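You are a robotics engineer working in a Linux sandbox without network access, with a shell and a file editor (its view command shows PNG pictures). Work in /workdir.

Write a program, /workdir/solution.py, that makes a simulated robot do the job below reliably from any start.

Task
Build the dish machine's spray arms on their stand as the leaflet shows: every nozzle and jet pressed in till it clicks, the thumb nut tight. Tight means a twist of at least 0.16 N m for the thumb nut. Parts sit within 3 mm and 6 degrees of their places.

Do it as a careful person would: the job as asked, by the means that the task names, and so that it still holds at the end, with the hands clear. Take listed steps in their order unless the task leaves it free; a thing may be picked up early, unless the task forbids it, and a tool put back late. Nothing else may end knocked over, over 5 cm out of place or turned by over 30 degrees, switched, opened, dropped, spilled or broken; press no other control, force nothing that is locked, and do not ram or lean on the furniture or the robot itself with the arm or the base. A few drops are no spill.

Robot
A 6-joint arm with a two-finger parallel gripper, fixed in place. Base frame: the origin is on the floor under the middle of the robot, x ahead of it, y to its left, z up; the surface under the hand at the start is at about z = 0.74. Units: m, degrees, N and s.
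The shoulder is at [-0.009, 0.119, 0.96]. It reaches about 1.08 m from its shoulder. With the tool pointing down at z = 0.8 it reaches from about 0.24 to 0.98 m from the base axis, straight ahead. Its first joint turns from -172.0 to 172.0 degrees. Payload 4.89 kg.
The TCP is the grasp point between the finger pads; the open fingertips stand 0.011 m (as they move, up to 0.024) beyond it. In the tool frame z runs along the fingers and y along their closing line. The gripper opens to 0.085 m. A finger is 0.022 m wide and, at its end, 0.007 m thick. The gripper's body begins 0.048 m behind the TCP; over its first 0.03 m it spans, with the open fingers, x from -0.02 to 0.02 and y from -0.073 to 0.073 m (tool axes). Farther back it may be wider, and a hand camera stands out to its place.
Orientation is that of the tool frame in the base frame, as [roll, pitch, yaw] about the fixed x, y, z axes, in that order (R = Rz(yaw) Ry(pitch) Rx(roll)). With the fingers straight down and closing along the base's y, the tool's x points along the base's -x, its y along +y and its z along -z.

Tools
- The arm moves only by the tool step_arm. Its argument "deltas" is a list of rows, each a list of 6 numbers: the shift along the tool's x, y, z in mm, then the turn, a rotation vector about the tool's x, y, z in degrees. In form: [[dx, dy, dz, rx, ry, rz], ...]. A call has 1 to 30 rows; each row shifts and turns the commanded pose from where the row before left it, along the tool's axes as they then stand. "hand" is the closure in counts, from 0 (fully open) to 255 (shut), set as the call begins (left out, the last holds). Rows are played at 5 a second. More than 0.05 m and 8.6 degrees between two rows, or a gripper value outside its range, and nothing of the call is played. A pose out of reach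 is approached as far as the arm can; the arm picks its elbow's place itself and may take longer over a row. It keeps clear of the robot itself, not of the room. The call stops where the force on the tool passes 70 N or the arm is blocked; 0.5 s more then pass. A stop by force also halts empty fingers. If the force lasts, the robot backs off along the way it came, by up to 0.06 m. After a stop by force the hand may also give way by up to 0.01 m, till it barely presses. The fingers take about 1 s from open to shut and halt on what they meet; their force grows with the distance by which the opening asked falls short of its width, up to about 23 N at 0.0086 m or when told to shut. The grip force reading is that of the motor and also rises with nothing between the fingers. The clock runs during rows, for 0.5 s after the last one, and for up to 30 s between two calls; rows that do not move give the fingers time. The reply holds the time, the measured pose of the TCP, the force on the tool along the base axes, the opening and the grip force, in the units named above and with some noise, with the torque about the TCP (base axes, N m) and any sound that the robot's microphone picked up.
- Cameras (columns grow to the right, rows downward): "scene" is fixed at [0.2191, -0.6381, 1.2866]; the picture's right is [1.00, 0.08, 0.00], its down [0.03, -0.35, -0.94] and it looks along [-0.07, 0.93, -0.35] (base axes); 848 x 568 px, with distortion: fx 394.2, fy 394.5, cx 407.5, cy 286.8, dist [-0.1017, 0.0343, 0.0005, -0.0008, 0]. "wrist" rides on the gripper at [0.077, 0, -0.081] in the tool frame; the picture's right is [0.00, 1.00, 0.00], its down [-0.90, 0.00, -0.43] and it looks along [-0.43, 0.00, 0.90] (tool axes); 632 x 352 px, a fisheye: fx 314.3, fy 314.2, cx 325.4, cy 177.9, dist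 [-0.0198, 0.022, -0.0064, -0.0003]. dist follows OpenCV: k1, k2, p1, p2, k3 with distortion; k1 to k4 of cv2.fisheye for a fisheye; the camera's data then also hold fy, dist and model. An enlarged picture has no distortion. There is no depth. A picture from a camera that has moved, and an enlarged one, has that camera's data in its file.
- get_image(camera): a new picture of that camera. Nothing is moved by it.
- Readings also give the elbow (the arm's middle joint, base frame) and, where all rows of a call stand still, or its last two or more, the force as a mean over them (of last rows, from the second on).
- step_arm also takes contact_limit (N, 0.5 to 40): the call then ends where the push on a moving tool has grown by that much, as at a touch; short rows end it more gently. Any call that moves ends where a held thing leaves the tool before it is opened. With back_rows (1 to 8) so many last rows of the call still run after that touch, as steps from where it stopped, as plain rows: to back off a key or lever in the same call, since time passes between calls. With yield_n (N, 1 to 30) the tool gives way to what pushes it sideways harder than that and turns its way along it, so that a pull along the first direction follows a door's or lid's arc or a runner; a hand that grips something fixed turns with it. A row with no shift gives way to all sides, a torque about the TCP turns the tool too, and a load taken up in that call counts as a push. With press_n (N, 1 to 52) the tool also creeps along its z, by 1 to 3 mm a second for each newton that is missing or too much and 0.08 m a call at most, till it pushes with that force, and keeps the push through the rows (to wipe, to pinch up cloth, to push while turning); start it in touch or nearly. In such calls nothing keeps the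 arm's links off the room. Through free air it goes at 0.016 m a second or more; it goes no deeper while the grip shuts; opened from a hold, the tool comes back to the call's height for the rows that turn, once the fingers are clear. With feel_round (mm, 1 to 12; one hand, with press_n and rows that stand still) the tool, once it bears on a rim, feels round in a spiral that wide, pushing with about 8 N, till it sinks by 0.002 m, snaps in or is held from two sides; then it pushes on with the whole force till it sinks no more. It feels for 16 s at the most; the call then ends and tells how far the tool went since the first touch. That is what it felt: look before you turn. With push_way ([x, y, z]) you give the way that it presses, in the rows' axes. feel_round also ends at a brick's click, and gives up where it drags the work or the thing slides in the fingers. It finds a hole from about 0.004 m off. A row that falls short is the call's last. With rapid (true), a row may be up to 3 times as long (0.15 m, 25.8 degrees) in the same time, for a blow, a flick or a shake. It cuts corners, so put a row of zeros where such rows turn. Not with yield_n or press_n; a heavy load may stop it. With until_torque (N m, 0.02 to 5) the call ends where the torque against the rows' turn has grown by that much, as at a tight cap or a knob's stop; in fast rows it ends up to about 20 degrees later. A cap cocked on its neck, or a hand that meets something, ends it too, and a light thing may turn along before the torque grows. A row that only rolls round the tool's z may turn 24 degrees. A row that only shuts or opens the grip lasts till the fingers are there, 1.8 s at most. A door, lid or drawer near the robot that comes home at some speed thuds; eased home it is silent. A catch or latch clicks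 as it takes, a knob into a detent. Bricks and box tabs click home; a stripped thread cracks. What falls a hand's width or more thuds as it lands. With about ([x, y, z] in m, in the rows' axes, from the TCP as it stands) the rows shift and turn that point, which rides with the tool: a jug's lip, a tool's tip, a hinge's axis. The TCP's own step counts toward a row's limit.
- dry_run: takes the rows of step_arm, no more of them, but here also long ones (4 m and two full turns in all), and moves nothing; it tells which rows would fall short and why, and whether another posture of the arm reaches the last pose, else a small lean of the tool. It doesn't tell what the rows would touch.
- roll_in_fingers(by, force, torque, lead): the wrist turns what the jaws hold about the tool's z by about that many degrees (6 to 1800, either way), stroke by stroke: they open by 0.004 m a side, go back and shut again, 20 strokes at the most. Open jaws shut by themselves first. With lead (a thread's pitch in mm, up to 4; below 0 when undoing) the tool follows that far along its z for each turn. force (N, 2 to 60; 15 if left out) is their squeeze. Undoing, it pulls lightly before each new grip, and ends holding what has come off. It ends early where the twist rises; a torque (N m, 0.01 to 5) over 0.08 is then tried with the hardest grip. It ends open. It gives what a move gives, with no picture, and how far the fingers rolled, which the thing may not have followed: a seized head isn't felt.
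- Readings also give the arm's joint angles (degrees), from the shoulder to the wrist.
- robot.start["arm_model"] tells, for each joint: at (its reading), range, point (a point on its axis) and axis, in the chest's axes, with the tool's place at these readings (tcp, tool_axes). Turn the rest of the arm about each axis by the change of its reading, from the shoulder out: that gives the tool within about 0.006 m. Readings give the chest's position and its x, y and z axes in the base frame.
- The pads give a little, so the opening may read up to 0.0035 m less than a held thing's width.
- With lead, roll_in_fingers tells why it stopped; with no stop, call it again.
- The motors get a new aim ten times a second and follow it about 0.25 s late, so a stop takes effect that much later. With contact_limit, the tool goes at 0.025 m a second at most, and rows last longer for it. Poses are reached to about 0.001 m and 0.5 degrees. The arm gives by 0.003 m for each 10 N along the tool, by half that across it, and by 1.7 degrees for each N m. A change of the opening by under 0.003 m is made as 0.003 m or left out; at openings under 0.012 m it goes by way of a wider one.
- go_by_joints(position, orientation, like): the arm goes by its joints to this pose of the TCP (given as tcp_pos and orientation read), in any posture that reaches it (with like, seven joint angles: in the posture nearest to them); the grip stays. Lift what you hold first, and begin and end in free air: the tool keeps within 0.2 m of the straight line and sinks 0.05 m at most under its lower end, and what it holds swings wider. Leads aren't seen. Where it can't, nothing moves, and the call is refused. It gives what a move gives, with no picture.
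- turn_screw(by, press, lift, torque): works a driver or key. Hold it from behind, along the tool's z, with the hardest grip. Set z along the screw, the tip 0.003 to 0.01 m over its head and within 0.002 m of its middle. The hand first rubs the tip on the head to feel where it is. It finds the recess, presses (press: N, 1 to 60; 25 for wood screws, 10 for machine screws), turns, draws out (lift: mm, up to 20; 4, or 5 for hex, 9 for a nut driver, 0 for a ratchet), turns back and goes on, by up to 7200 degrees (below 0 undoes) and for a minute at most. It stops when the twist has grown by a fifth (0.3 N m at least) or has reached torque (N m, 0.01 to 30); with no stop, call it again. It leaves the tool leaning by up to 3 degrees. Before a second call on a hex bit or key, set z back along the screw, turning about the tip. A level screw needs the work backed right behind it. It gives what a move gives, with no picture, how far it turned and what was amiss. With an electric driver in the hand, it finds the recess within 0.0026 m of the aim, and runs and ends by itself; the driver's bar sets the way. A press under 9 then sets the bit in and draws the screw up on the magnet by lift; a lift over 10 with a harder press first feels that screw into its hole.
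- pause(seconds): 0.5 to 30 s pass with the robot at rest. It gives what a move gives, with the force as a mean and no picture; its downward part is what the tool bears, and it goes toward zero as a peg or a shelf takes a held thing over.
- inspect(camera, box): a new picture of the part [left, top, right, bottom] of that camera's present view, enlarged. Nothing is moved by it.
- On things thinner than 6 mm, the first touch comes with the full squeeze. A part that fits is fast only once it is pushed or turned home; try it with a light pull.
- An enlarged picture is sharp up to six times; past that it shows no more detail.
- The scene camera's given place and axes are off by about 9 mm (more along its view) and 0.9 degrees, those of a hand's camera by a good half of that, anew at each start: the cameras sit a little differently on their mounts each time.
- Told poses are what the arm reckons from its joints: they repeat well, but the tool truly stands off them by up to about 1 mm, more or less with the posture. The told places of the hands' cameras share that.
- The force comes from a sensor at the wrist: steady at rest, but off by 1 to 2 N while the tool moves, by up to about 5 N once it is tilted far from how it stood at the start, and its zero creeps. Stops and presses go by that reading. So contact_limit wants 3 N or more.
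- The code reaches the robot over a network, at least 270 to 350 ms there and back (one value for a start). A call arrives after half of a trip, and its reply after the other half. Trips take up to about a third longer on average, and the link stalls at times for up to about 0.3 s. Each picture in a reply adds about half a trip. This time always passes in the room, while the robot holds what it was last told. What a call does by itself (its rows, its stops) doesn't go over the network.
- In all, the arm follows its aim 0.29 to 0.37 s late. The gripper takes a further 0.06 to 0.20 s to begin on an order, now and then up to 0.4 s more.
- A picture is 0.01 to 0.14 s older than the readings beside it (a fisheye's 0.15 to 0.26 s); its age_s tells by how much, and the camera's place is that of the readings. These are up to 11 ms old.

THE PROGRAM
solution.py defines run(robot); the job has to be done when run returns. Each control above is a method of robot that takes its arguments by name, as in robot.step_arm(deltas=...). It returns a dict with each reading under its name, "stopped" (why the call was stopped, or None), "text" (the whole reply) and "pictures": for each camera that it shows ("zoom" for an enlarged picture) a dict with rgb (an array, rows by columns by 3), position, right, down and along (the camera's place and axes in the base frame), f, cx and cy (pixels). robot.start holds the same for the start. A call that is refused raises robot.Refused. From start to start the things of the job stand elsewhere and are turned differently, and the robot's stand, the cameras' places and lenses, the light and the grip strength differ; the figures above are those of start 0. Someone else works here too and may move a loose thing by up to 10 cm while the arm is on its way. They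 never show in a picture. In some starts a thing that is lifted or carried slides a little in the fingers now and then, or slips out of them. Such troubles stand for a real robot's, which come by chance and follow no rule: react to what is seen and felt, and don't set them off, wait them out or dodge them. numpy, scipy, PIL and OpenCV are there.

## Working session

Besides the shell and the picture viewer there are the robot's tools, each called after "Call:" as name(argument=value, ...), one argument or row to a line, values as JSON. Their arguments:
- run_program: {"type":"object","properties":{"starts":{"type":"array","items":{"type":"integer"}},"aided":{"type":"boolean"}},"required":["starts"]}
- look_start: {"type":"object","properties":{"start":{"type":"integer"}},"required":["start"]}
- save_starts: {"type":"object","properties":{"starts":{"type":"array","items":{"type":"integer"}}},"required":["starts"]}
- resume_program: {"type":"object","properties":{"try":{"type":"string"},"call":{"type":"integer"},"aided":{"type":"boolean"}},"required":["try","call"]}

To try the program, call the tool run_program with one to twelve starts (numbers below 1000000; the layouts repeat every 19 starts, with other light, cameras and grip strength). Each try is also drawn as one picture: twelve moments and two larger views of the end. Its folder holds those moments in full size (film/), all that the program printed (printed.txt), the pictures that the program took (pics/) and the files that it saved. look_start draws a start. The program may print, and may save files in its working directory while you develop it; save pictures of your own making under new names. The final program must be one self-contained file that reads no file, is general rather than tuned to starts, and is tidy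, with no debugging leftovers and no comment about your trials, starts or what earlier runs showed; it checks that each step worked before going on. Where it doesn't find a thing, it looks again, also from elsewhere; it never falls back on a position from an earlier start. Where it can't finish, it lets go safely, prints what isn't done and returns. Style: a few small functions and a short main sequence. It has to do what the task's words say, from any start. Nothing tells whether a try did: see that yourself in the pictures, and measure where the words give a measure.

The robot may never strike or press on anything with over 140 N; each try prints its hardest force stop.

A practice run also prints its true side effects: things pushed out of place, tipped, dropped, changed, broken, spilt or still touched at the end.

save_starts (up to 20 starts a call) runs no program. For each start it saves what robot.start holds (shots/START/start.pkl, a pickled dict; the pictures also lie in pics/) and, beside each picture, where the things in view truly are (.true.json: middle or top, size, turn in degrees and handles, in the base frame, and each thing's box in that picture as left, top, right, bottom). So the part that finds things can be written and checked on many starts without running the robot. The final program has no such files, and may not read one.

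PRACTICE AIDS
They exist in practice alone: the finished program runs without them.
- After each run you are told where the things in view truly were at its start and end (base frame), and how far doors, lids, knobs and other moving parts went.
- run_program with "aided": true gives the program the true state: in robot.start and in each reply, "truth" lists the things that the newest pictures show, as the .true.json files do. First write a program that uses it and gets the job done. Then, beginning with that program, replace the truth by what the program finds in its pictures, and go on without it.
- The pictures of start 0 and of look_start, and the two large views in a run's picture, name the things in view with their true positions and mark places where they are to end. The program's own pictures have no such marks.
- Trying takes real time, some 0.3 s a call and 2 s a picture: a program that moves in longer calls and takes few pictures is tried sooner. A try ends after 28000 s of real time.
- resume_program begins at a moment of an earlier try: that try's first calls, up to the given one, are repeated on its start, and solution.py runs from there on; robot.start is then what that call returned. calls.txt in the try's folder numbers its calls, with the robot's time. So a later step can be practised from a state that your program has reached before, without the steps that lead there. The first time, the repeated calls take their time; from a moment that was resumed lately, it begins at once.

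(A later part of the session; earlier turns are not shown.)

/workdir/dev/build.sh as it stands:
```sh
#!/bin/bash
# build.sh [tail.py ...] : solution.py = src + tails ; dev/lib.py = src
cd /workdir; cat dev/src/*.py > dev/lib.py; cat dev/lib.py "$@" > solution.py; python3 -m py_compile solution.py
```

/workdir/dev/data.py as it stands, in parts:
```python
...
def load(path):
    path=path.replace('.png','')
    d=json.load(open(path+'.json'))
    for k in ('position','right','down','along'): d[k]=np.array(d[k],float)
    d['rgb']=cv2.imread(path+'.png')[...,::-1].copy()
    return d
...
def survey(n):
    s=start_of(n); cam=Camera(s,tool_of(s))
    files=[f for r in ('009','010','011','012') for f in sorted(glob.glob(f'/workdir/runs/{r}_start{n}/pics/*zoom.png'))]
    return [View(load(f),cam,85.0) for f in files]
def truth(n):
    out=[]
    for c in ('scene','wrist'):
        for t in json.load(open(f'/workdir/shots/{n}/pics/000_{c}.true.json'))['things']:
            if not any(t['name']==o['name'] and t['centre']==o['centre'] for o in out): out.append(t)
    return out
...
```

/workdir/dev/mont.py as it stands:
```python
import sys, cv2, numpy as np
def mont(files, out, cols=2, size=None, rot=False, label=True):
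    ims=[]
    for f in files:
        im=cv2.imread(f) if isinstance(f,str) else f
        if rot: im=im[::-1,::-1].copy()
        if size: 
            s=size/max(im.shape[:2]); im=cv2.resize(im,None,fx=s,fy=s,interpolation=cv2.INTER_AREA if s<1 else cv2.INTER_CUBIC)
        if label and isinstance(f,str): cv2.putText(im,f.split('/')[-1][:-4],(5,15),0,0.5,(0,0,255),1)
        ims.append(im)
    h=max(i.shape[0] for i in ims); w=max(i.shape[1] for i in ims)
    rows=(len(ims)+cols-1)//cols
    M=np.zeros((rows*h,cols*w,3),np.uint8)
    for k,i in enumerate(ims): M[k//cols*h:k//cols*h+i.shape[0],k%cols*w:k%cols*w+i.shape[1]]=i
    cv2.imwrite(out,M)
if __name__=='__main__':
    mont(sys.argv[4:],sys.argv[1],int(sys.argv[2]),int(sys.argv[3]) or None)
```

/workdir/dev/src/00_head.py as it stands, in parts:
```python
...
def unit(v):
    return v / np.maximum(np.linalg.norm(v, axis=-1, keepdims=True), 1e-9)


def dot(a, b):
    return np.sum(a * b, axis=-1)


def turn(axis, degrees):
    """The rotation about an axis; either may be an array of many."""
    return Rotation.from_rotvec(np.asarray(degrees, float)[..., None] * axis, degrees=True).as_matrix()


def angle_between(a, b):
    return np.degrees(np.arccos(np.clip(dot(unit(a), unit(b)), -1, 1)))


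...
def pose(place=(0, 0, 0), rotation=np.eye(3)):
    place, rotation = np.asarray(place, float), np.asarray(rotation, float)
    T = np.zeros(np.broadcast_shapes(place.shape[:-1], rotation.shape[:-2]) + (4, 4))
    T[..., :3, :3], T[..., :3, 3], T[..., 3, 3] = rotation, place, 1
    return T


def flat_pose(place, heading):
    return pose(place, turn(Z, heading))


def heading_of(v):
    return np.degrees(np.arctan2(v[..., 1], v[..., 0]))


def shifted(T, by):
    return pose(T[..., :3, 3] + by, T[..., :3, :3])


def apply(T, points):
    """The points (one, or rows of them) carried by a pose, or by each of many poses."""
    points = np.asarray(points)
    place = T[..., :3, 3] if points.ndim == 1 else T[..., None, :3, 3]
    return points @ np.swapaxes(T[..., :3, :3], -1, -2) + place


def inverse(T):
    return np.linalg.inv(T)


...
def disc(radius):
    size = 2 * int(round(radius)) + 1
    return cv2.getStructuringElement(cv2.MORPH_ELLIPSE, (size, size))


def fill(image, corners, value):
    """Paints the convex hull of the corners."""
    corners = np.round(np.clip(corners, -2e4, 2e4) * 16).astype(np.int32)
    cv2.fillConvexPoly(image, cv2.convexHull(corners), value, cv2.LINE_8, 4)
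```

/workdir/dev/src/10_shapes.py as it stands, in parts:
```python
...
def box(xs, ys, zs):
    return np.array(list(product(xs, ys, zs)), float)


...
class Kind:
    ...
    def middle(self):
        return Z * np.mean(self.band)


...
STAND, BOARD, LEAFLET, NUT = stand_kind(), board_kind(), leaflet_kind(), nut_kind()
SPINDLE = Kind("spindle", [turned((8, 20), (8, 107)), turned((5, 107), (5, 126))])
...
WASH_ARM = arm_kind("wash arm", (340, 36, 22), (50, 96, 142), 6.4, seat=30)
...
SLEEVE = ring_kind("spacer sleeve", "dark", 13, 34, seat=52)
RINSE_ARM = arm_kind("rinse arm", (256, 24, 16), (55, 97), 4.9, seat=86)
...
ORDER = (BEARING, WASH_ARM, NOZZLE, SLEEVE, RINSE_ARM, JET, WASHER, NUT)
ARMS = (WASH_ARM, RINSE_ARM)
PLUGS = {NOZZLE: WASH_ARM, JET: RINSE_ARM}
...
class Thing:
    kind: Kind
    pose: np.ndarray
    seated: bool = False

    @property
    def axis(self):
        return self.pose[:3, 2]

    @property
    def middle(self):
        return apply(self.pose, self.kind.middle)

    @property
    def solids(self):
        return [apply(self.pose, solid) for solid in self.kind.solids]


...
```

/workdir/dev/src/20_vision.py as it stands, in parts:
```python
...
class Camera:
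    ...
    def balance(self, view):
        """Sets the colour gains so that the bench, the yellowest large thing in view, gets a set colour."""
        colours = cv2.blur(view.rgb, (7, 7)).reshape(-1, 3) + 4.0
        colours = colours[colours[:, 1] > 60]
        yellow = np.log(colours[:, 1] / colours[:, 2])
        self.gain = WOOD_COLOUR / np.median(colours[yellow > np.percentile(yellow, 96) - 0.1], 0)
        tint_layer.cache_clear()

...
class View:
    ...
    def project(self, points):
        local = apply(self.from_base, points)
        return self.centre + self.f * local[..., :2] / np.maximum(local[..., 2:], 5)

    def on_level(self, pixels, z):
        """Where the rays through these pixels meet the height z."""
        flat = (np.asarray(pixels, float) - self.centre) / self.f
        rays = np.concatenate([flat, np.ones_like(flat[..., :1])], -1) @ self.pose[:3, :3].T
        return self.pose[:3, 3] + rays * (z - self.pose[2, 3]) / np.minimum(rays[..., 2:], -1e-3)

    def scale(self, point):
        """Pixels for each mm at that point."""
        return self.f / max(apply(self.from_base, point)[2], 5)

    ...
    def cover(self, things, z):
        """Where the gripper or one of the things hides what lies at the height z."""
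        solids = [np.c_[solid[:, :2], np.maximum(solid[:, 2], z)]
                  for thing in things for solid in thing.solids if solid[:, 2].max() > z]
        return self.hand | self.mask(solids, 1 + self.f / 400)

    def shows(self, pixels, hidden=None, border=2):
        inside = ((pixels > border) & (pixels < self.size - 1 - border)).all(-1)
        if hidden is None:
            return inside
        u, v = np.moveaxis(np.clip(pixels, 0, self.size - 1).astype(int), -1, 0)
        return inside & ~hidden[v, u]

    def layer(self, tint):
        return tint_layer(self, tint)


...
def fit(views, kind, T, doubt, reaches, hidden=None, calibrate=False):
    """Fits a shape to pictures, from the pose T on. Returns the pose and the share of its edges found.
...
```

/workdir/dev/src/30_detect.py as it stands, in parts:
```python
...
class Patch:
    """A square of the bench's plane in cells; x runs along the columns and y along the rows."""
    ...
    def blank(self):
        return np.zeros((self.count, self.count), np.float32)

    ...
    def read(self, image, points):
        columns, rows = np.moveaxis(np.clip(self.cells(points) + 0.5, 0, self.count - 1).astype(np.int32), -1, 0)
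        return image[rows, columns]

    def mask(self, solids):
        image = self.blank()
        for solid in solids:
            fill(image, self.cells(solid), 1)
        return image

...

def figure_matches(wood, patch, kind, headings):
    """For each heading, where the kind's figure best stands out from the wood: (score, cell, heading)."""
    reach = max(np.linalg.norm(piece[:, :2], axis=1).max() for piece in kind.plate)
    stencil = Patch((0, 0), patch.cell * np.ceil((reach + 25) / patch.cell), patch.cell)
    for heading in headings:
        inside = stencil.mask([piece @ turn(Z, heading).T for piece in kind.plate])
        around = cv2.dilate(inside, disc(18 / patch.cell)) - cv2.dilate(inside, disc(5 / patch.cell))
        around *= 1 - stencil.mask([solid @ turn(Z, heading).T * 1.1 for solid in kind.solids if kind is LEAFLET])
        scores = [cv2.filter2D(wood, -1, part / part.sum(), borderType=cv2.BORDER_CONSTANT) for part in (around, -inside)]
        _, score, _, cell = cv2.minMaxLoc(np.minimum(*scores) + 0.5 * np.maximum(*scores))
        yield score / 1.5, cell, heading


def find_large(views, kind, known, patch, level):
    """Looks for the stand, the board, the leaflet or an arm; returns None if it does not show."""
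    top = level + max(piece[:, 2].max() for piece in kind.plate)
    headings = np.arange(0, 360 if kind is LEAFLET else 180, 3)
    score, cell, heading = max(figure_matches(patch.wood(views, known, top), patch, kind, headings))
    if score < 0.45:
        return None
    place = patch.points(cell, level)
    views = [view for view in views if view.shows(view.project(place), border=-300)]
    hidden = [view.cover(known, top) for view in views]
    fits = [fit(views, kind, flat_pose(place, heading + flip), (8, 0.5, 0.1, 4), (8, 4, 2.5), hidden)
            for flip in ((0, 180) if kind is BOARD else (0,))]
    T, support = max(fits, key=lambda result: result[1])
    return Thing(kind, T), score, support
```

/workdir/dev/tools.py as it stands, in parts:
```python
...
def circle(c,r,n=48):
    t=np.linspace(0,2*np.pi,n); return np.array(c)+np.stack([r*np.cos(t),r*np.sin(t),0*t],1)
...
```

```bash
cd /workdir && python3 - <<'EOF'
p='dev/src/30_detect.py'
s=open(p).read()
s=s.replace('''        scores = [cv2.filter2D(wood, -1, part / part.sum(), borderType=cv2.BORDER_CONSTANT) for part in (around, -inside)]
''','''        scores = [cv2.filter2D(wood, -1, part / abs(part.sum()), borderType=cv2.BORDER_CONSTANT)
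                  for part in (around, -inside)]
''')
open(p,'w').write(s)
EOF
dev/build.sh; cat > /tmp/a.py <<'EOF'
import sys,time; sys.path.insert(0,'/workdir/dev')
from data import *
def f(r): return 'None' if r is None else '%.0f %.0f h%.1f sc%.2f su%.2f'%(*r[0].pose[:2,3],heading_of(r[0].pose[:3,0]),r[1],r[2])
out={}
for n in range(19):
    vs=survey(n); vs[0].camera.balance(vs[0]); t=time.time()
    r=find_large(vs[:1],STAND,[],Patch(vs[0].tool[:3,3],700,4),740)
    print(n,'wide',f(r),end=' | ')
    r=find_large(vs[2:],STAND,[],Patch(vs[0].tool[:3,3],700,4),740)
    print('all',f(r),end=' ')
    T,su=fit(vs[1:],STAND,r[0].pose,(8,1.5,0.1,3),(6,4,2,1.5,1),[v.hand for v in vs[1:]],calibrate=True)
    e=vs[0].camera.error
    print('cal',np.round(T[:3,3],1),round(su,2),np.round(e[:3,3],1),np.round(Rotation.from_matrix(e[:3,:3]).as_rotvec(degrees=True),2))
    known=[Thing(STAND,T),Thing(SPINDLE,T)]
    for k in (LEAFLET,BOARD,WASH_ARM,RINSE_ARM):
        r=find_large(vs[2:],k,known,Patch(T[:3,3],750,4),T[2,3])
        s=''
        if r:
            known.append(r[0])
            for t_ in truth(n):
                if t_['name']==k.name: s='err %.1f %.1f'%(np.linalg.norm(r[0].pose[:2,3]-np.array(t_['centre'][:2])*1000),(heading_of(r[0].pose[:3,0])-t_['yaw']+90)%180-90)
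            if not s: s='rel %s %.0f'%(np.round(apply(inverse(T),r[0].pose[:3,3])[:2]),(heading_of(r[0].pose[:3,0])-heading_of(T[:3,0]))%360)
        print('   ',k.name[:5],'None' if r is None else 'sc%.2f su%.2f'%r[1:],s,end='')
    print('  t',round(time.time()-t,1))
    out[n]=(e,[(k.kind.name,k.pose) for k in known])
pickle.dump(out,open('/workdir/dev/large.pkl','wb'))
EOF
python3 /tmp/a.py 2>&1
```

```text
0 wide 567 368 h134.9 sc0.67 su0.66 | all 572 364 h135.0 sc0.74 su0.39 cal [580.  370.5 737.1] 0.78 [ -1.3   3.4 -11. ] [-0.88  0.34 -0.16]
    leafl sc0.96 su0.84 rel [  10. -276.] 267    nozzl sc0.92 su0.59 rel [-316.    3.] 270    wash  sc0.76 su0.89 err 3.0 -0.1    rinse sc0.95 su0.86 err 2.0 -0.2  t 9.5
1 wide 575 300 h134.9 sc0.73 su0.86 | all 573 297 h135.7 sc0.75 su0.38 cal [579.8 298.9 740.9] 0.8 [-3.9  1.4  3.9] [-0.39  0.29 -0.15]
    leafl sc0.93 su0.93 rel [  49. -201.] 280    nozzl sc0.92 su0.55 rel [-315.    3.] 270    wash  sc0.79 su0.88 err 1.7 0.5    rinse sc0.87 su0.92 err 2.1 0.6  t 9.2
2 wide 514 226 h135.2 sc0.80 su0.73 | all 512 229 h135.1 sc0.84 su0.40 cal [509.8 228.1 742.6] 0.73 [-0.6 -2.7  5.2] [ 0.14 -0.09  0.35]
    leafl sc0.99 su0.98 rel [  62. -265.] 264    nozzl sc0.91 su0.57 rel [-355.  -90.] 271    wash  sc0.86 su0.86 err 1.6 0.3    rinse sc0.86 su0.93 err 1.5 -0.3  t 9.5
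3 wide 438 291 h134.7 sc0.83 su0.69 | all 441 296 h134.4 sc0.82 su0.42 cal [439.1 298.7 739.2] 0.74 [ 3.2  4.  -8.6] [-0.25  0.29 -0.09]
    leafl sc0.99 su0.78 rel [  29. -257.] 267    nozzl sc0.88 su0.58 rel [-316.    4.] 270    wash  sc0.82 su0.88 err 1.2 0.4    rinse sc0.72 su0.94 err 1.8 -0.3  t 10.8
4 wide 470 253 h135.2 sc0.72 su0.84 | all 475 251 h134.3 sc0.75 su0.34 cal [475.1 261.8 740.2] 0.72 [4.1 2.6 4.6] [-0.19  0.55  0.34]
    leafl sc0.98 su0.76 rel [  76. -268.] 267    nozzl sc0.93 su0.54 rel [-298.   -1.] 272    wash  sc0.90 su0.91 err 1.4 0.2    rinse sc0.84 su0.95 err 0.9 0.3  t 9.1
5 wide 612 262 h135.6 sc0.78 su0.85 | all 613 261 h135.5 sc0.79 su0.54 cal [614.3 264.7 739.3] 0.8 [ 5.5  2.7 -0.4] [ 0.2  -0.41  0.31]
    leafl sc0.98 su1.00 rel [ -77. -267.] 272    nozzl sc0.91 su0.61 rel [-318.    3.] 270    wash  sc0.91 su0.90 err 3.1 0.1    rinse sc0.83 su0.93 err 3.1 0.5  t 12.5
6 wide 576 -202 h90.4 sc0.60 su0.77 | all 574 -203 h88.9 sc0.69 su0.33 cal [ 570.4 -198.6  740.7] 0.72 [ 2.6  0.2 -0.9] [ 0.42 -0.04  0.51]
    leafl sc0.95 su1.00 rel [  87. -239.] 269    nozzl sc0.93 su0.41 rel [-304.  -31.] 272    wash  sc0.79 su0.85 err 1.4 0.1    rinse sc0.77 su0.93 err 1.2 -0.3  t 14.6
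7 wide 543 196 h135.3 sc0.81 su0.68 | all 545 192 h135.4 sc0.85 su0.41 cal [543.9 195.4 741.9] 0.73 [-1.6 -2.4  6.7] [-0.02  0.57  0.19]
    leafl sc1.00 su0.89 rel [  66. -232.] 269    nozzl sc0.92 su0.49 rel [-298.  -25.] 276    wash  sc0.47 su0.26 err 926.7 -77.7    rinse sc0.81 su0.89 err 4.0 0.3  t 9.8
8 wide 547 263 h134.4 sc0.79 su0.85 | all 545 264 h135.1 sc0.84 su0.42 cal [545.3 262.9 741. ] 0.76 [-0.4 -0.2 -3. ] [-0.28  0.1  -0.59]
    leafl sc0.95 su0.86 rel [   2. -272.] 271    nozzl sc0.91 su0.59 rel [-317.    3.] 270    wash  sc0.84 su0.85 err 1.1 -0.4    rinse sc0.77 su0.92 err 2.0 0.6  t 12.9
9 wide 581 231 h135.1 sc0.72 su0.84 | all 581 232 h135.2 sc0.78 su0.67 cal [579.3 231.2 742.2] 0.78 [-0.4  4.2 -1.6] [ 0.44  0.05 -0.24]
    leafl sc0.99 su1.00 rel [ -15. -212.] 267    nozzl sc0.93 su0.56 rel [-302.   20.] 269    wash  sc0.82 su0.88 err 3.8 -0.1    rinse sc0.94 su0.94 err 4.1 0.8  t 12.0
10 wide 549 -404 h44.8 sc0.73 su0.80 | all 547 -409 h44.3 sc0.79 su0.51 cal [ 545.5 -405.9  740.5] 0.83 [-0.3  1.8 -7.6] [0.28 0.21 0.25]
    leafl sc0.96 su0.92 rel [ -91. -203.] 263    nozzl sc0.90 su0.57 rel [-316.    5.] 270    wash  sc0.81 su0.91 err 3.6 -0.3    rinse sc0.83 su0.95 err 2.6 -0.3  t 8.9
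11 wide 583 230 h135.3 sc0.72 su0.85 | all 580 230 h135.4 sc0.79 su0.60 cal [580.5 228.6 741.9] 0.76 [-1.7 -0.9  3.7] [0.05 0.07 0.09]
    leafl sc0.98 su0.68 rel [ 698. -111.] 0    nozzl sc0.93 su0.51 rel [-317.    3.] 269    wash  sc0.80 su0.88 err 2.4 0.3    rinse sc0.94 su0.93 err 1.9 0.3  t 11.5
12 wide 613 262 h135.2 sc0.83 su0.81 | all 615 261 h134.8 sc0.83 su0.57 cal [615.5 263.9 739.1] 0.84 [-2.4  2.2 -2.6] [-0.   0.5  0.3]
    leafl sc0.96 su1.00 rel [ -63. -256.] 277    nozzl sc0.93 su0.63 rel [-318.   15.] 270    wash  sc0.85 su0.93 err 1.9 0.1    rinse sc0.86 su0.93 err 2.1 0.5  t 12.2
13 wide None | all 470 196 h134.8 sc0.79 su0.33 cal [467.4 197.8 742.5] 0.48 [ -3.2 -12.8  -0.6] [-1.27  0.84  0.04]
    leafl sc0.91 su0.36 rel [ -20. -258.] 270    nozzl sc0.94 su0.32 rel [-295.   20.] 266    wash  sc0.47 su0.74 err 9.6 -0.2    rinse sc0.59 su0.89 err 9.1 0.6  t 8.3
14 wide 546 408 h135.3 sc0.74 su0.78 | all 544 406 h135.1 sc0.75 su0.64 cal [544.3 405.1 741.1] 0.8 [ 0.9 -3.1  4.5] [-0.16 -0.21  0.15]
    leafl sc0.99 su0.39 rel [ 194. -405.] 183    nozzl sc0.91 su0.69 rel [-317.    3.] 270    wash  sc0.82 su0.91 err 1.9 -0.3    rinse sc0.91 su0.92 err 0.5 -0.1  t 12.0
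15 wide None | all 515 306 h135.0 sc0.85 su0.43 cal [511.1 297.4 739.2] 0.74 [ 0.3 -6.   1.9] [ 0.23 -0.53 -0.44]
    leafl sc0.96 su0.95 rel [ -16. -275.] 274    nozzl sc0.87 su0.60 rel [-317.    4.] 270    wash  sc0.76 su0.94 err 2.5 -0.5    rinse sc0.89 su0.95 err 2.2 0.0  t 8.4
16 wide 440 297 h134.8 sc0.64 su0.81 | all 441 299 h135.0 sc0.85 su0.75 cal [438.9 299.4 739.4] 0.77 [ 2.  -0.4  0.1] [ 0.2   0.02 -0.15]
    leafl sc0.94 su0.72 rel [ -76. -258.] 272    nozzl sc0.91 su0.57 rel [-317.    4.] 270    wash  sc0.80 su0.92 err 2.6 0.3    rinse sc0.87 su0.94 err 2.9 0.4  t 10.3
17 wide 578 224 h135.4 sc0.84 su0.88 | all 582 224 h134.4 sc0.82 su0.34 cal [579.1 228.9 741.5] 0.77 [ 2.9 -3.2  3.2] [-0.2   0.24  0.44]
    leafl sc0.97 su0.94 rel [ -51. -262.] 269    nozzl sc0.91 su0.53 rel [-325.   17.] 270    wash  sc0.76 su0.88 err 2.2 0.7    rinse sc0.86 su0.90 err 2.0 -0.1  t 9.6
18 wide 648 299 h135.5 sc0.67 su0.87 | all 648 296 h135.4 sc0.76 su0.56 cal [650.6 299.3 739.6] 0.82 [ 4.6 -2.1  4.2] [-0.42 -0.39  0.37]
    leafl sc0.99 su1.00 rel [  44. -204.] 284    nozzl sc0.87 su0.59 rel [-319.    2.] 270    wash  sc0.79 su0.76 err 2.1 -0.2    rinse sc0.93 su0.82 err 3.0 0.5  t 11.7
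```

```bash
cd /workdir && python3 - <<'EOF'
p='dev/src/30_detect.py'
s=open(p).read()
a=s.index('def figure_matches')
s=s[:a]+'''def figure_matches(wood, patch, kind, headings):
    """For each heading, where the kind's figure best stands out from the wood: (score, cell, heading)."""
    reach = max(np.linalg.norm(piece[:, :2], axis=1).max() for piece in kind.plate)
    stencil = Patch((0, 0), patch.cell * np.ceil((reach + 25) / patch.cell), patch.cell)
    for heading in headings:
        inside = stencil.mask([piece @ turn(Z, heading).T for piece in kind.plate])
        around = cv2.dilate(inside, disc(18 / patch.cell)) - cv2.dilate(inside, disc(5 / patch.cell))
        if kind is LEAFLET:
            around *= 1 - stencil.mask([box((0, 80), (-250, 250), (0,)) @ turn(Z, heading).T])
        scores = [cv2.filter2D(wood, -1, part / abs(part.sum()), borderType=cv2.BORDER_CONSTANT)
                  for part in (around, -inside)]
        _, score, _, cell = cv2.minMaxLoc(np.minimum(*scores) + 0.5 * np.maximum(*scores))
        yield score / 1.5, cell, heading


def find_large(views, kind, known, patch, level, headings=range(0, 180, 3)):
    """Looks for the stand, the board, the leaflet or an arm; returns None if it does not show."""
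    top = level + max(piece[:, 2].max() for piece in kind.plate)
    score, cell, heading = max(figure_matches(patch.wood(views, known, top), patch, kind, headings))
    if score < 0.45:
        return None
    place = patch.points(cell, level)
    views = [view for view in views if view.shows(view.project(place), border=-300)]
    hidden = [view.cover(known, top) for view in views]
    fits = [fit(views, kind, flat_pose(place, heading + flip), (8, 0.5, 0.1, 4), (8, 4, 2.5), hidden)
            for flip in ((0, 180) if kind is BOARD else (0,))]
    T, support = max(fits, key=lambda result: result[1])
    return Thing(kind, T) if support > (0.6 if kind in ARMS else 0.3) else None


def resting_poses(kind):
    """The ways in which a small part can rest, as poses with the bench at z = 0 under its middle."""
    rotations, heights = [np.eye(3)], [kind.middle[2]]
    if kind in PLUGS:
        rotations, heights = rotations + [turn(X, 180)], heights + [kind.height - kind.middle[2]]
    if kind in PLUGS or kind is SLEEVE:
        lying = list(turn(Z, np.arange(0, 360 if kind in PLUGS else 180, 15)) @ turn(Y, 90))
        rotations, heights = rotations + lying, heights + [kind.width / 2] * len(lying)
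    return pose(np.outer(heights, Z), np.array(rotations)) @ pose(-kind.middle)


def blobs(view, kind, taken):
    """Where the picture has the kind's colour, with holes filled. For the nut, where it is not wood."""
    stain = (view.stain(kind.tint) if kind.tint else view.layer("wood") < 0) & ~taken
    contours = cv2.findContours(stain.astype(np.uint8), cv2.RETR_EXTERNAL, cv2.CHAIN_APPROX_SIMPLE)[0]
    return cv2.drawContours(np.zeros(stain.shape, np.uint8), contours, -1, 1, -1) > 0


def figure(view, kind, T):
    """The pixels on which a thing's colour is to be expected. The nut's sides mirror what is around it."""
    return view.mask([apply(T, solid) for solid in (kind.solids if kind.tint else kind.marks)])


def likeness(view, kind, T, stain, hidden):
    """The share of a thing's figure that has its colour, and the share of the figure that is in view."""
    pixels = view.project(apply(T, np.vstack(kind.solids))).astype(np.float32)
    shown = figure(view, kind, T) & ~hidden
    whole = cv2.contourArea(cv2.convexHull(pixels))
    return np.count_nonzero(shown & stain) / (np.count_nonzero(shown) + 1), np.count_nonzero(shown) / (whole + 1)


def thick_spots(view, kind, stain, level):
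    """The middles of the blobs that are thick enough to be such a part, thickest first."""
    depth = cv2.distanceTransform(stain.astype(np.uint8), cv2.DIST_L2, 5)
    for _ in range(30):
        _, radius, _, pixel = cv2.minMaxLoc(depth)
        if radius < 2:
            return
        expected = kind.width / 2 * view.scale(view.on_level(pixel, level))
        cv2.circle(depth, pixel, int(max(radius, expected) * 1.3), 0, -1)
        if 0.5 * expected < radius < 1.6 * expected:
            yield pixel


def dark_holes(view, stain, level):
    """Dark spots of the size of the nut's hole, darkest first."""
    size = 5 * view.scale(view.on_level(view.size / 2, level))
    shade = view.layer("log")[..., 1]
    depth = (cv2.GaussianBlur(shade, (0, 0), 1.6 * size) - cv2.GaussianBlur(shade, (0, 0), 0.5 * size))
    depth *= cv2.blur(stain.astype(np.float32), (int(4 * size),) * 2) > 0.6
    for _ in range(8):
        _, contrast, _, pixel = cv2.minMaxLoc(depth)
        if contrast < 0.12:
            return
        cv2.circle(depth, pixel, int(2.5 * size), 0, -1)
        yield pixel


def best_match(view, kind, guesses, stain, hidden):
    """Fits the guesses that cover the most of the colour; returns the best pose and its quality."""
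    def gain(T):
        shown = figure(view, kind, T) & ~hidden
        return (2 * np.count_nonzero(shown & stain) - np.count_nonzero(shown)) / view.scale(T[:3, 3]) ** 2

    results = []
    for guess in sorted(guesses, key=gain, reverse=True)[:3]:
        T, support = fit([view], kind, guess, *SEARCH[kind], [hidden])
        results.append((support * likeness(view, kind, T, stain, hidden)[0], T))
    return max(results, key=lambda result: result[0])


SEARCH = {kind: ((4, 0.7, 1 if kind is NUT else 8, 15), (4, 2, 1.2)) for kind in ORDER if kind not in ARMS}
'''
open(p,'w').write(s)
EOF
cat > dev/src/35_bench.py <<'EOF'
# ---------------------------------------------------------------- what is known of the bench

class Relief:
    """The height of the highest thing over each cell of a patch."""

    def __init__(self, patch, things, ground):
        self.patch, self.heights, self.grown = patch, patch.blank() + ground, {}
        solids = [solid for thing in things for solid in thing.solids]
        for solid in sorted(solids, key=lambda solid: solid[:, 2].max()):
            fill(self.heights, patch.cells(solid), solid[:, 2].max())

    def near(self, points, margin):
        """The greatest height within the margin of each point."""
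        if margin not in self.grown:
            self.grown[margin] = cv2.dilate(self.heights, disc(margin / self.patch.cell))
        return self.patch.read(self.grown[margin], points)

    def gap(self, points, margin):
        """How far the lowest of each row of points is above what lies within the margin."""
        return (points[..., 2] - self.near(points, margin)).min(-1)


class Bench:
    """The things on the bench and the lie of the bench itself."""

    def __init__(self, stand):
        self.stand, self.level = stand.pose, stand.pose[2, 3]
        self.things = [stand, Thing(SPINDLE, stand.pose)]
        self.patch = Patch(stand.pose[:3, 3], 1000, 4)
        self.top = self.patch.blank() + 1
        self.ground = self.patch.blank() + self.level

    def of(self, *kinds):
        return [thing for thing in self.things if thing.kind in kinds]

    def loose(self, *kinds):
        return [thing for thing in self.of(*kinds) if not thing.seated]

    def others(self, thing):
        return [other for other in self.things if other is not thing]

    def missing(self):
        return [kind for kind in (LEAFLET, BOARD, *ORDER) if len(self.of(kind)) < kind.count]

    def chart(self, views):
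        """Maps the bench top, then looks for the large things that are not yet known."""
        wood = self.patch.wood(views, [], self.level)
        _, labels, stats, _ = cv2.connectedComponentsWithStats(cv2.erode((wood > 0.3).astype(np.uint8), disc(2)))
        cells = np.argwhere(np.isin(labels, 1 + np.flatnonzero(stats[1:, 4] > 0.15 * stats[1:, 4].max())))[:, ::-1]
        self.top = self.patch.blank()
        fill(self.top, cells, 1)
        self.top = cv2.dilate(self.top, disc(2))
        points = self.patch.points(np.argwhere(self.top)[:, ::-1], 0)
        back = unit(points[np.argmin(dot(points, points))])
        for kind in (LEAFLET, BOARD, *ARMS):
            if not self.of(kind):
                headings = heading_of(back) + np.arange(-45, 46, 3) if kind is LEAFLET else range(0, 180, 3)
                found = find_large(views, kind, self.things, self.patch, self.level, headings)
                self.things += [found] if found else []
        self.fence(wood, back, (points @ back).min())

    def fence(self, wood, back, front):
        """Raises the ground over strange things, beside the bench and behind the leaflet, where the wall is."""
        cells = np.indices(wood.shape)[::-1].transpose(1, 2, 0)
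        behind = self.patch.points(cells, 0) @ back
        wall = max([(solid @ back).max() for thing in self.of(LEAFLET) for solid in thing.solids], default=1000)
        known = cv2.dilate(self.patch.mask([solid for thing in self.things for solid in thing.solids]), disc(12))
        strange = cv2.morphologyEx((wood < 0) * self.top * (1 - known), cv2.MORPH_OPEN, disc(6)) > 0
        strange &= behind > front + 100
        beside = (self.top == 0) & (behind > front + 60)
        self.ground = self.level + np.select([behind > wall + 20, beside, strange], [700, 80, 60]).astype(np.float32)

    def relief(self, things, around=None):
        """A coarse relief of the whole bench, or a fine one around a point."""
        if around is None:
            return Relief(self.patch, things, self.ground)
        return Relief(Patch(around, 110, 0.7), things, self.level)

    def guesses(self, view, kind, pixel):
        """The poses in which a part could rest on the bench or on something flat, and show at that pixel."""
        relief = self.relief(self.of(STAND, BOARD, *ARMS), view.on_level(pixel, self.level + 20))
        floors = {self.level} | {solid[:, 2].max() for thing in self.of(STAND, BOARD, *ARMS)
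                                 for solid in thing.solids[:len(thing.kind.plate)]}
        found = {True: [], False: []}
        for floor, T in product(floors, resting_poses(kind)):
            seen = apply(T, kind.middle) if kind.tint else apply(T, Z * kind.height)
            place = view.on_level(pixel, floor + seen[2]) - seen
            if abs(relief.near(place, 0) - floor) < 0.5 or floor == self.level:
                found[abs(relief.near(place, 0) - floor) < 0.5].append(shifted(T, place))
        return found[True] or found[False]

    def update(self, view):
        """Brings the small loose parts in line with what the view shows."""
        for thing in self.loose(*SEARCH):
            self.confirm(view, thing)
        for kind in SEARCH:
            self.discover(view, kind)

    def confirm(self, view, thing):
        """Measures a part anew if this view is about as sharp as any before, and forgets it if it is gone."""
        kind, sharpness = thing.kind, view.scale(thing.middle)
        if sharpness < 0.8 * min(thing.sharpness, 2.5) or not view.shows(view.project(thing.middle)):
            return
        hidden = view.cover(self.others(thing), thing.middle[2])
        stain = blobs(view, kind, hidden)
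        if likeness(view, kind, thing.pose, stain, hidden)[1] < 0.5:
            return
        guesses = self.guesses(view, kind, view.project(apply(thing.pose, kind.middle if kind.tint else Z * 18)))
        quality, T = max(best_match(view, kind, [thing.pose], stain, hidden),
                         best_match(view, kind, guesses, stain, hidden), key=lambda result: result[0])
        if quality < GOOD_MATCH:
            self.things.remove(thing)
        else:
            thing.pose, thing.sharpness, thing.quality = T, sharpness, quality

    def discover(self, view, kind):
        """Adds the parts of one kind that the view shows and that are not known."""
        alike = {SLEEVE: self.of(STAND, SPINDLE, *ORDER), NUT: self.of(STAND, SPINDLE, *ORDER)}.get(kind, self.of(kind))
        taken = view.hand | view.mask([solid for thing in alike + self.of(LEAFLET) for solid in thing.solids],
                                      2 * view.scale(view.on_level(view.size / 2, self.level)))
        stain = blobs(view, kind, taken)
        spots = thick_spots(view, kind, stain, self.level) if kind.tint else dark_holes(view, stain, self.level)
        for pixel in spots:
            place = view.on_level(pixel, self.level + 10)
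            if not self.patch.read(self.top, place) or self.patch.read(self.ground, place) > self.level + 100:
                continue
            hidden = view.cover(self.things, self.level + 18) | (taken if kind is SLEEVE else False)
            quality, T = best_match(view, kind, self.guesses(view, kind, pixel), stain, hidden)
            found = Thing(kind, T, sharpness=view.scale(place), quality=quality)
            apart = all(np.linalg.norm(found.middle - thing.middle) > 0.8 * kind.width for thing in self.of(kind))
            if quality > GOOD_MATCH and apart and likeness(view, kind, T, stain, hidden)[1] > 0.45:
                self.things.append(found)


GOOD_MATCH = 0.45


EOF
python3 - <<'EOF'
p='/workdir/dev/src/10_shapes.py'
s=open(p).read()
s=s.replace('''    seated: bool = False
''','''    seated: bool = False
    sharpness: float = 0.0                      # pixels for each mm in the picture it was measured in
    quality: float = 0.0                        # how well its shape matched there
''')
open(p,'w').write(s)
EOF
dev/build.sh; cat > dev/t_detect.py <<'EOF'
import sys,time; sys.path.insert(0,'/workdir/dev')
from data import *
L=pickle.load(open('/workdir/dev/large.pkl','rb'))
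KINDS={k.name:k for k in (STAND,SPINDLE,BOARD,LEAFLET,*ORDER)}
def axis_of(t):
    return None
res={}
for n in map(int,sys.argv[1:]):
    if n==13: continue
    vs=survey(n); vs[0].camera.balance(vs[0]); t0=time.time()
    vs[0].camera.error=L[n][0]
    b=Bench(Thing(STAND,L[n][1][0][1]))
    b.chart(vs); t1=time.time()
    for v in vs[2:]: b.update(v)
    s=f'{n} t{t1-t0:.0f}+{time.time()-t1:.0f} '
    used=set(); errs=[]; qs=[]
    for t in truth(n):
        k=KINDS[t['name']]; c=np.array(t['centre'])*1000
        cand=[(np.linalg.norm(apply(x.pose,Z*k.height/2)-c),i) for i,x in enumerate(b.things) if x.kind is k]
        if not cand or min(cand)[0]>12: s+=f' MISS {k.name} {c};'; continue
        d,i=min(cand); used.add(i); x=b.things[i]; errs.append(d)
        tilt=angle_between(x.axis,Z)
        if k in SEARCH: qs.append(x.quality)
        if d>6 or abs(tilt-t['tilt'])>14: s+=f' {k.name} {c} d{d:.1f} tilt {tilt:.0f}/{t["tilt"]} q{x.quality:.2f};'
    for i,x in enumerate(b.things):
        if i not in used and x.kind in ORDER: s+=f' FALSE {x.kind.name} {np.round(x.middle)} q{x.quality:.2f};'
    print(s,'med err %.1f minq %.2f'%(np.median(errs),min(qs)),[k.name for k in b.missing()],flush=True)
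    pickle.dump((b.stand,b.top,b.ground,[(x.kind.name,x.pose) for x in b.things]),open(f'/tmp/bench{n}.pkl','wb'))
EOF
(python3 dev/t_detect.py 0 1 2 3 4 5 6 7 8 > /tmp/o1 2>&1 &  python3 dev/t_detect.py 9 10 11 12 14 15 16 17 18 >/tmp/o2 2>&1; wait); cat /tmp/o1 /tmp/o2
```

```text
0 t16+6  thrust bearing [547. 293. 748.] d6.6 tilt 12/11 q0.75; spacer sleeve [813. 435. 757.] d11.0 tilt 87/0 q0.81; MISS rinse jet [849.  82. 756.]; FALSE rinse jet [857.  85. 745.] q0.77; FALSE thumb nut [803. 226. 755.] q0.53; FALSE spacer sleeve [ 72. 877. 750.] q0.67; med err 4.4 minq 0.63 []
1 t15+4  spacer sleeve [972.  50. 757.] d8.8 tilt 81/0 q0.83; med err 2.3 minq 0.63 []
2 t16+4  med err 3.0 minq 0.72 []
3 t16+3  MISS thrust bearing [367. 158. 745.]; MISS spacer sleeve [493.   0. 753.]; wash nozzle [651. 259. 750.] d3.4 tilt 15/90 q0.82; rinse jet [804.  45. 748.] d4.7 tilt 10/90 q0.86; med err 2.3 minq 0.78 ['thrust bearing', 'spacer sleeve']
4 t18+4  MISS rinse jet [675. 205. 748.]; FALSE spacer sleeve [1118.  -90.  753.] q0.46; FALSE thumb nut [721. 166. 757.] q0.67; med err 1.6 minq 0.52 ['rinse jet']
5 t15+4  wash nozzle [680. 151. 750.] d3.3 tilt 74/90 q0.88; wash nozzle [704. 221. 750.] d5.2 tilt 15/90 q0.84; FALSE spacer sleeve [1369.   22.  752.] q0.65; med err 3.0 minq 0.72 []
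6 t14+4  med err 1.6 minq 0.74 []
7 t14+4  MISS thrust bearing [454.  35. 745.]; wash nozzle [830.   1. 758.] d7.1 tilt 93/90 q0.90; wash nozzle [774. 226. 750.] d6.1 tilt 92/90 q0.84; rinse jet [864. 113. 749.] d6.2 tilt 99/103 q0.83; rinse jet [ 833. -138.  748.] d6.4 tilt 81/90 q0.79; thumb nut [ 739. -232.  749.] d6.4 tilt 1/0 q0.78; FALSE thumb nut [776.  83. 751.] q0.47; FALSE thumb nut [806.  56. 759.] q0.58; med err 5.3 minq 0.71 ['thrust bearing']
8 t13+3  MISS wash nozzle [717. 341. 750.]; rinse jet [588. -39. 748.] d6.6 tilt 8/90 q0.88; FALSE thumb nut [811.  82. 750.] q0.49; FALSE thumb nut [840.  50. 757.] q0.58; med err 1.8 minq 0.74 ['wash nozzle']
9 t15+4  thrust bearing [956.  87. 745.] d6.8 tilt 2/0 q0.86; spacer sleeve [602.  65. 757.] d6.6 tilt 7/0 q0.91; MISS wash nozzle [714. 323. 750.]; MISS wash nozzle [978. -12. 750.]; rinse jet [948. -40. 748.] d6.6 tilt 94/90 q0.77; FALSE thumb nut [792.  85. 751.] q0.48; FALSE thumb nut [825.  50. 751.] q0.45; med err 5.6 minq 0.77 ['wash nozzle']
10 t18+5  med err 2.8 minq 0.64 []
11 t15+4  thrust bearing [ 786. -144.  749.] d6.0 tilt 15/17 q0.89; MISS wash nozzle [902. -47. 750.]; MISS rinse jet [937.  56. 756.]; FALSE spacer sleeve [1011. -338.  755.] q0.59; FALSE rinse jet [947.  59. 750.] q0.65; FALSE thumb nut [813.  82. 751.] q0.49; med err 3.1 minq 0.64 ['wash nozzle']
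12 t15+4  wash nozzle [1003.  107.  750.] d6.1 tilt 83/90 q0.82; FALSE thumb nut [840. 109. 748.] q0.45; med err 2.8 minq 0.59 []
14 t15+4  wash nozzle [727. 190. 758.] d5.6 tilt 20/90 q0.87; med err 2.4 minq 0.73 []
15 t17+6  MISS spacer sleeve [573. -19. 757.]; MISS wash nozzle [793. -14. 750.]; MISS wash nozzle [846.  78. 758.]; rinse jet [913.  82. 748.] d4.6 tilt 175/90 q0.88; FALSE wash nozzle [858.  74. 749.] q0.88; FALSE thumb nut [777. 116. 748.] q0.49; med err 2.5 minq 0.79 ['wash nozzle', 'spacer sleeve']
16 t14+3  wash nozzle [583. 212. 750.] d6.0 tilt 165/90 q0.84; rinse jet [502. -63. 748.] d6.9 tilt 7/90 q0.81; FALSE thumb nut [733. 154. 756.] q0.54; med err 3.2 minq 0.77 []
17 t14+2  spacer sleeve [1029.  -10.  757.] d5.0 tilt 96/0 q0.82; top washer [940.  25. 752.] d11.8 tilt 7/0 q0.70; MISS wash nozzle [730.  65. 750.]; MISS rinse jet [739. 130. 748.]; FALSE thumb nut [841.  33. 750.] q0.46; med err 3.2 minq 0.70 ['wash nozzle', 'rinse jet']
18 t15+3  MISS wash nozzle [850. -44. 758.]; MISS rinse jet [763. -48. 748.]; med err 2.6 minq 0.70 ['wash nozzle', 'rinse jet']
```

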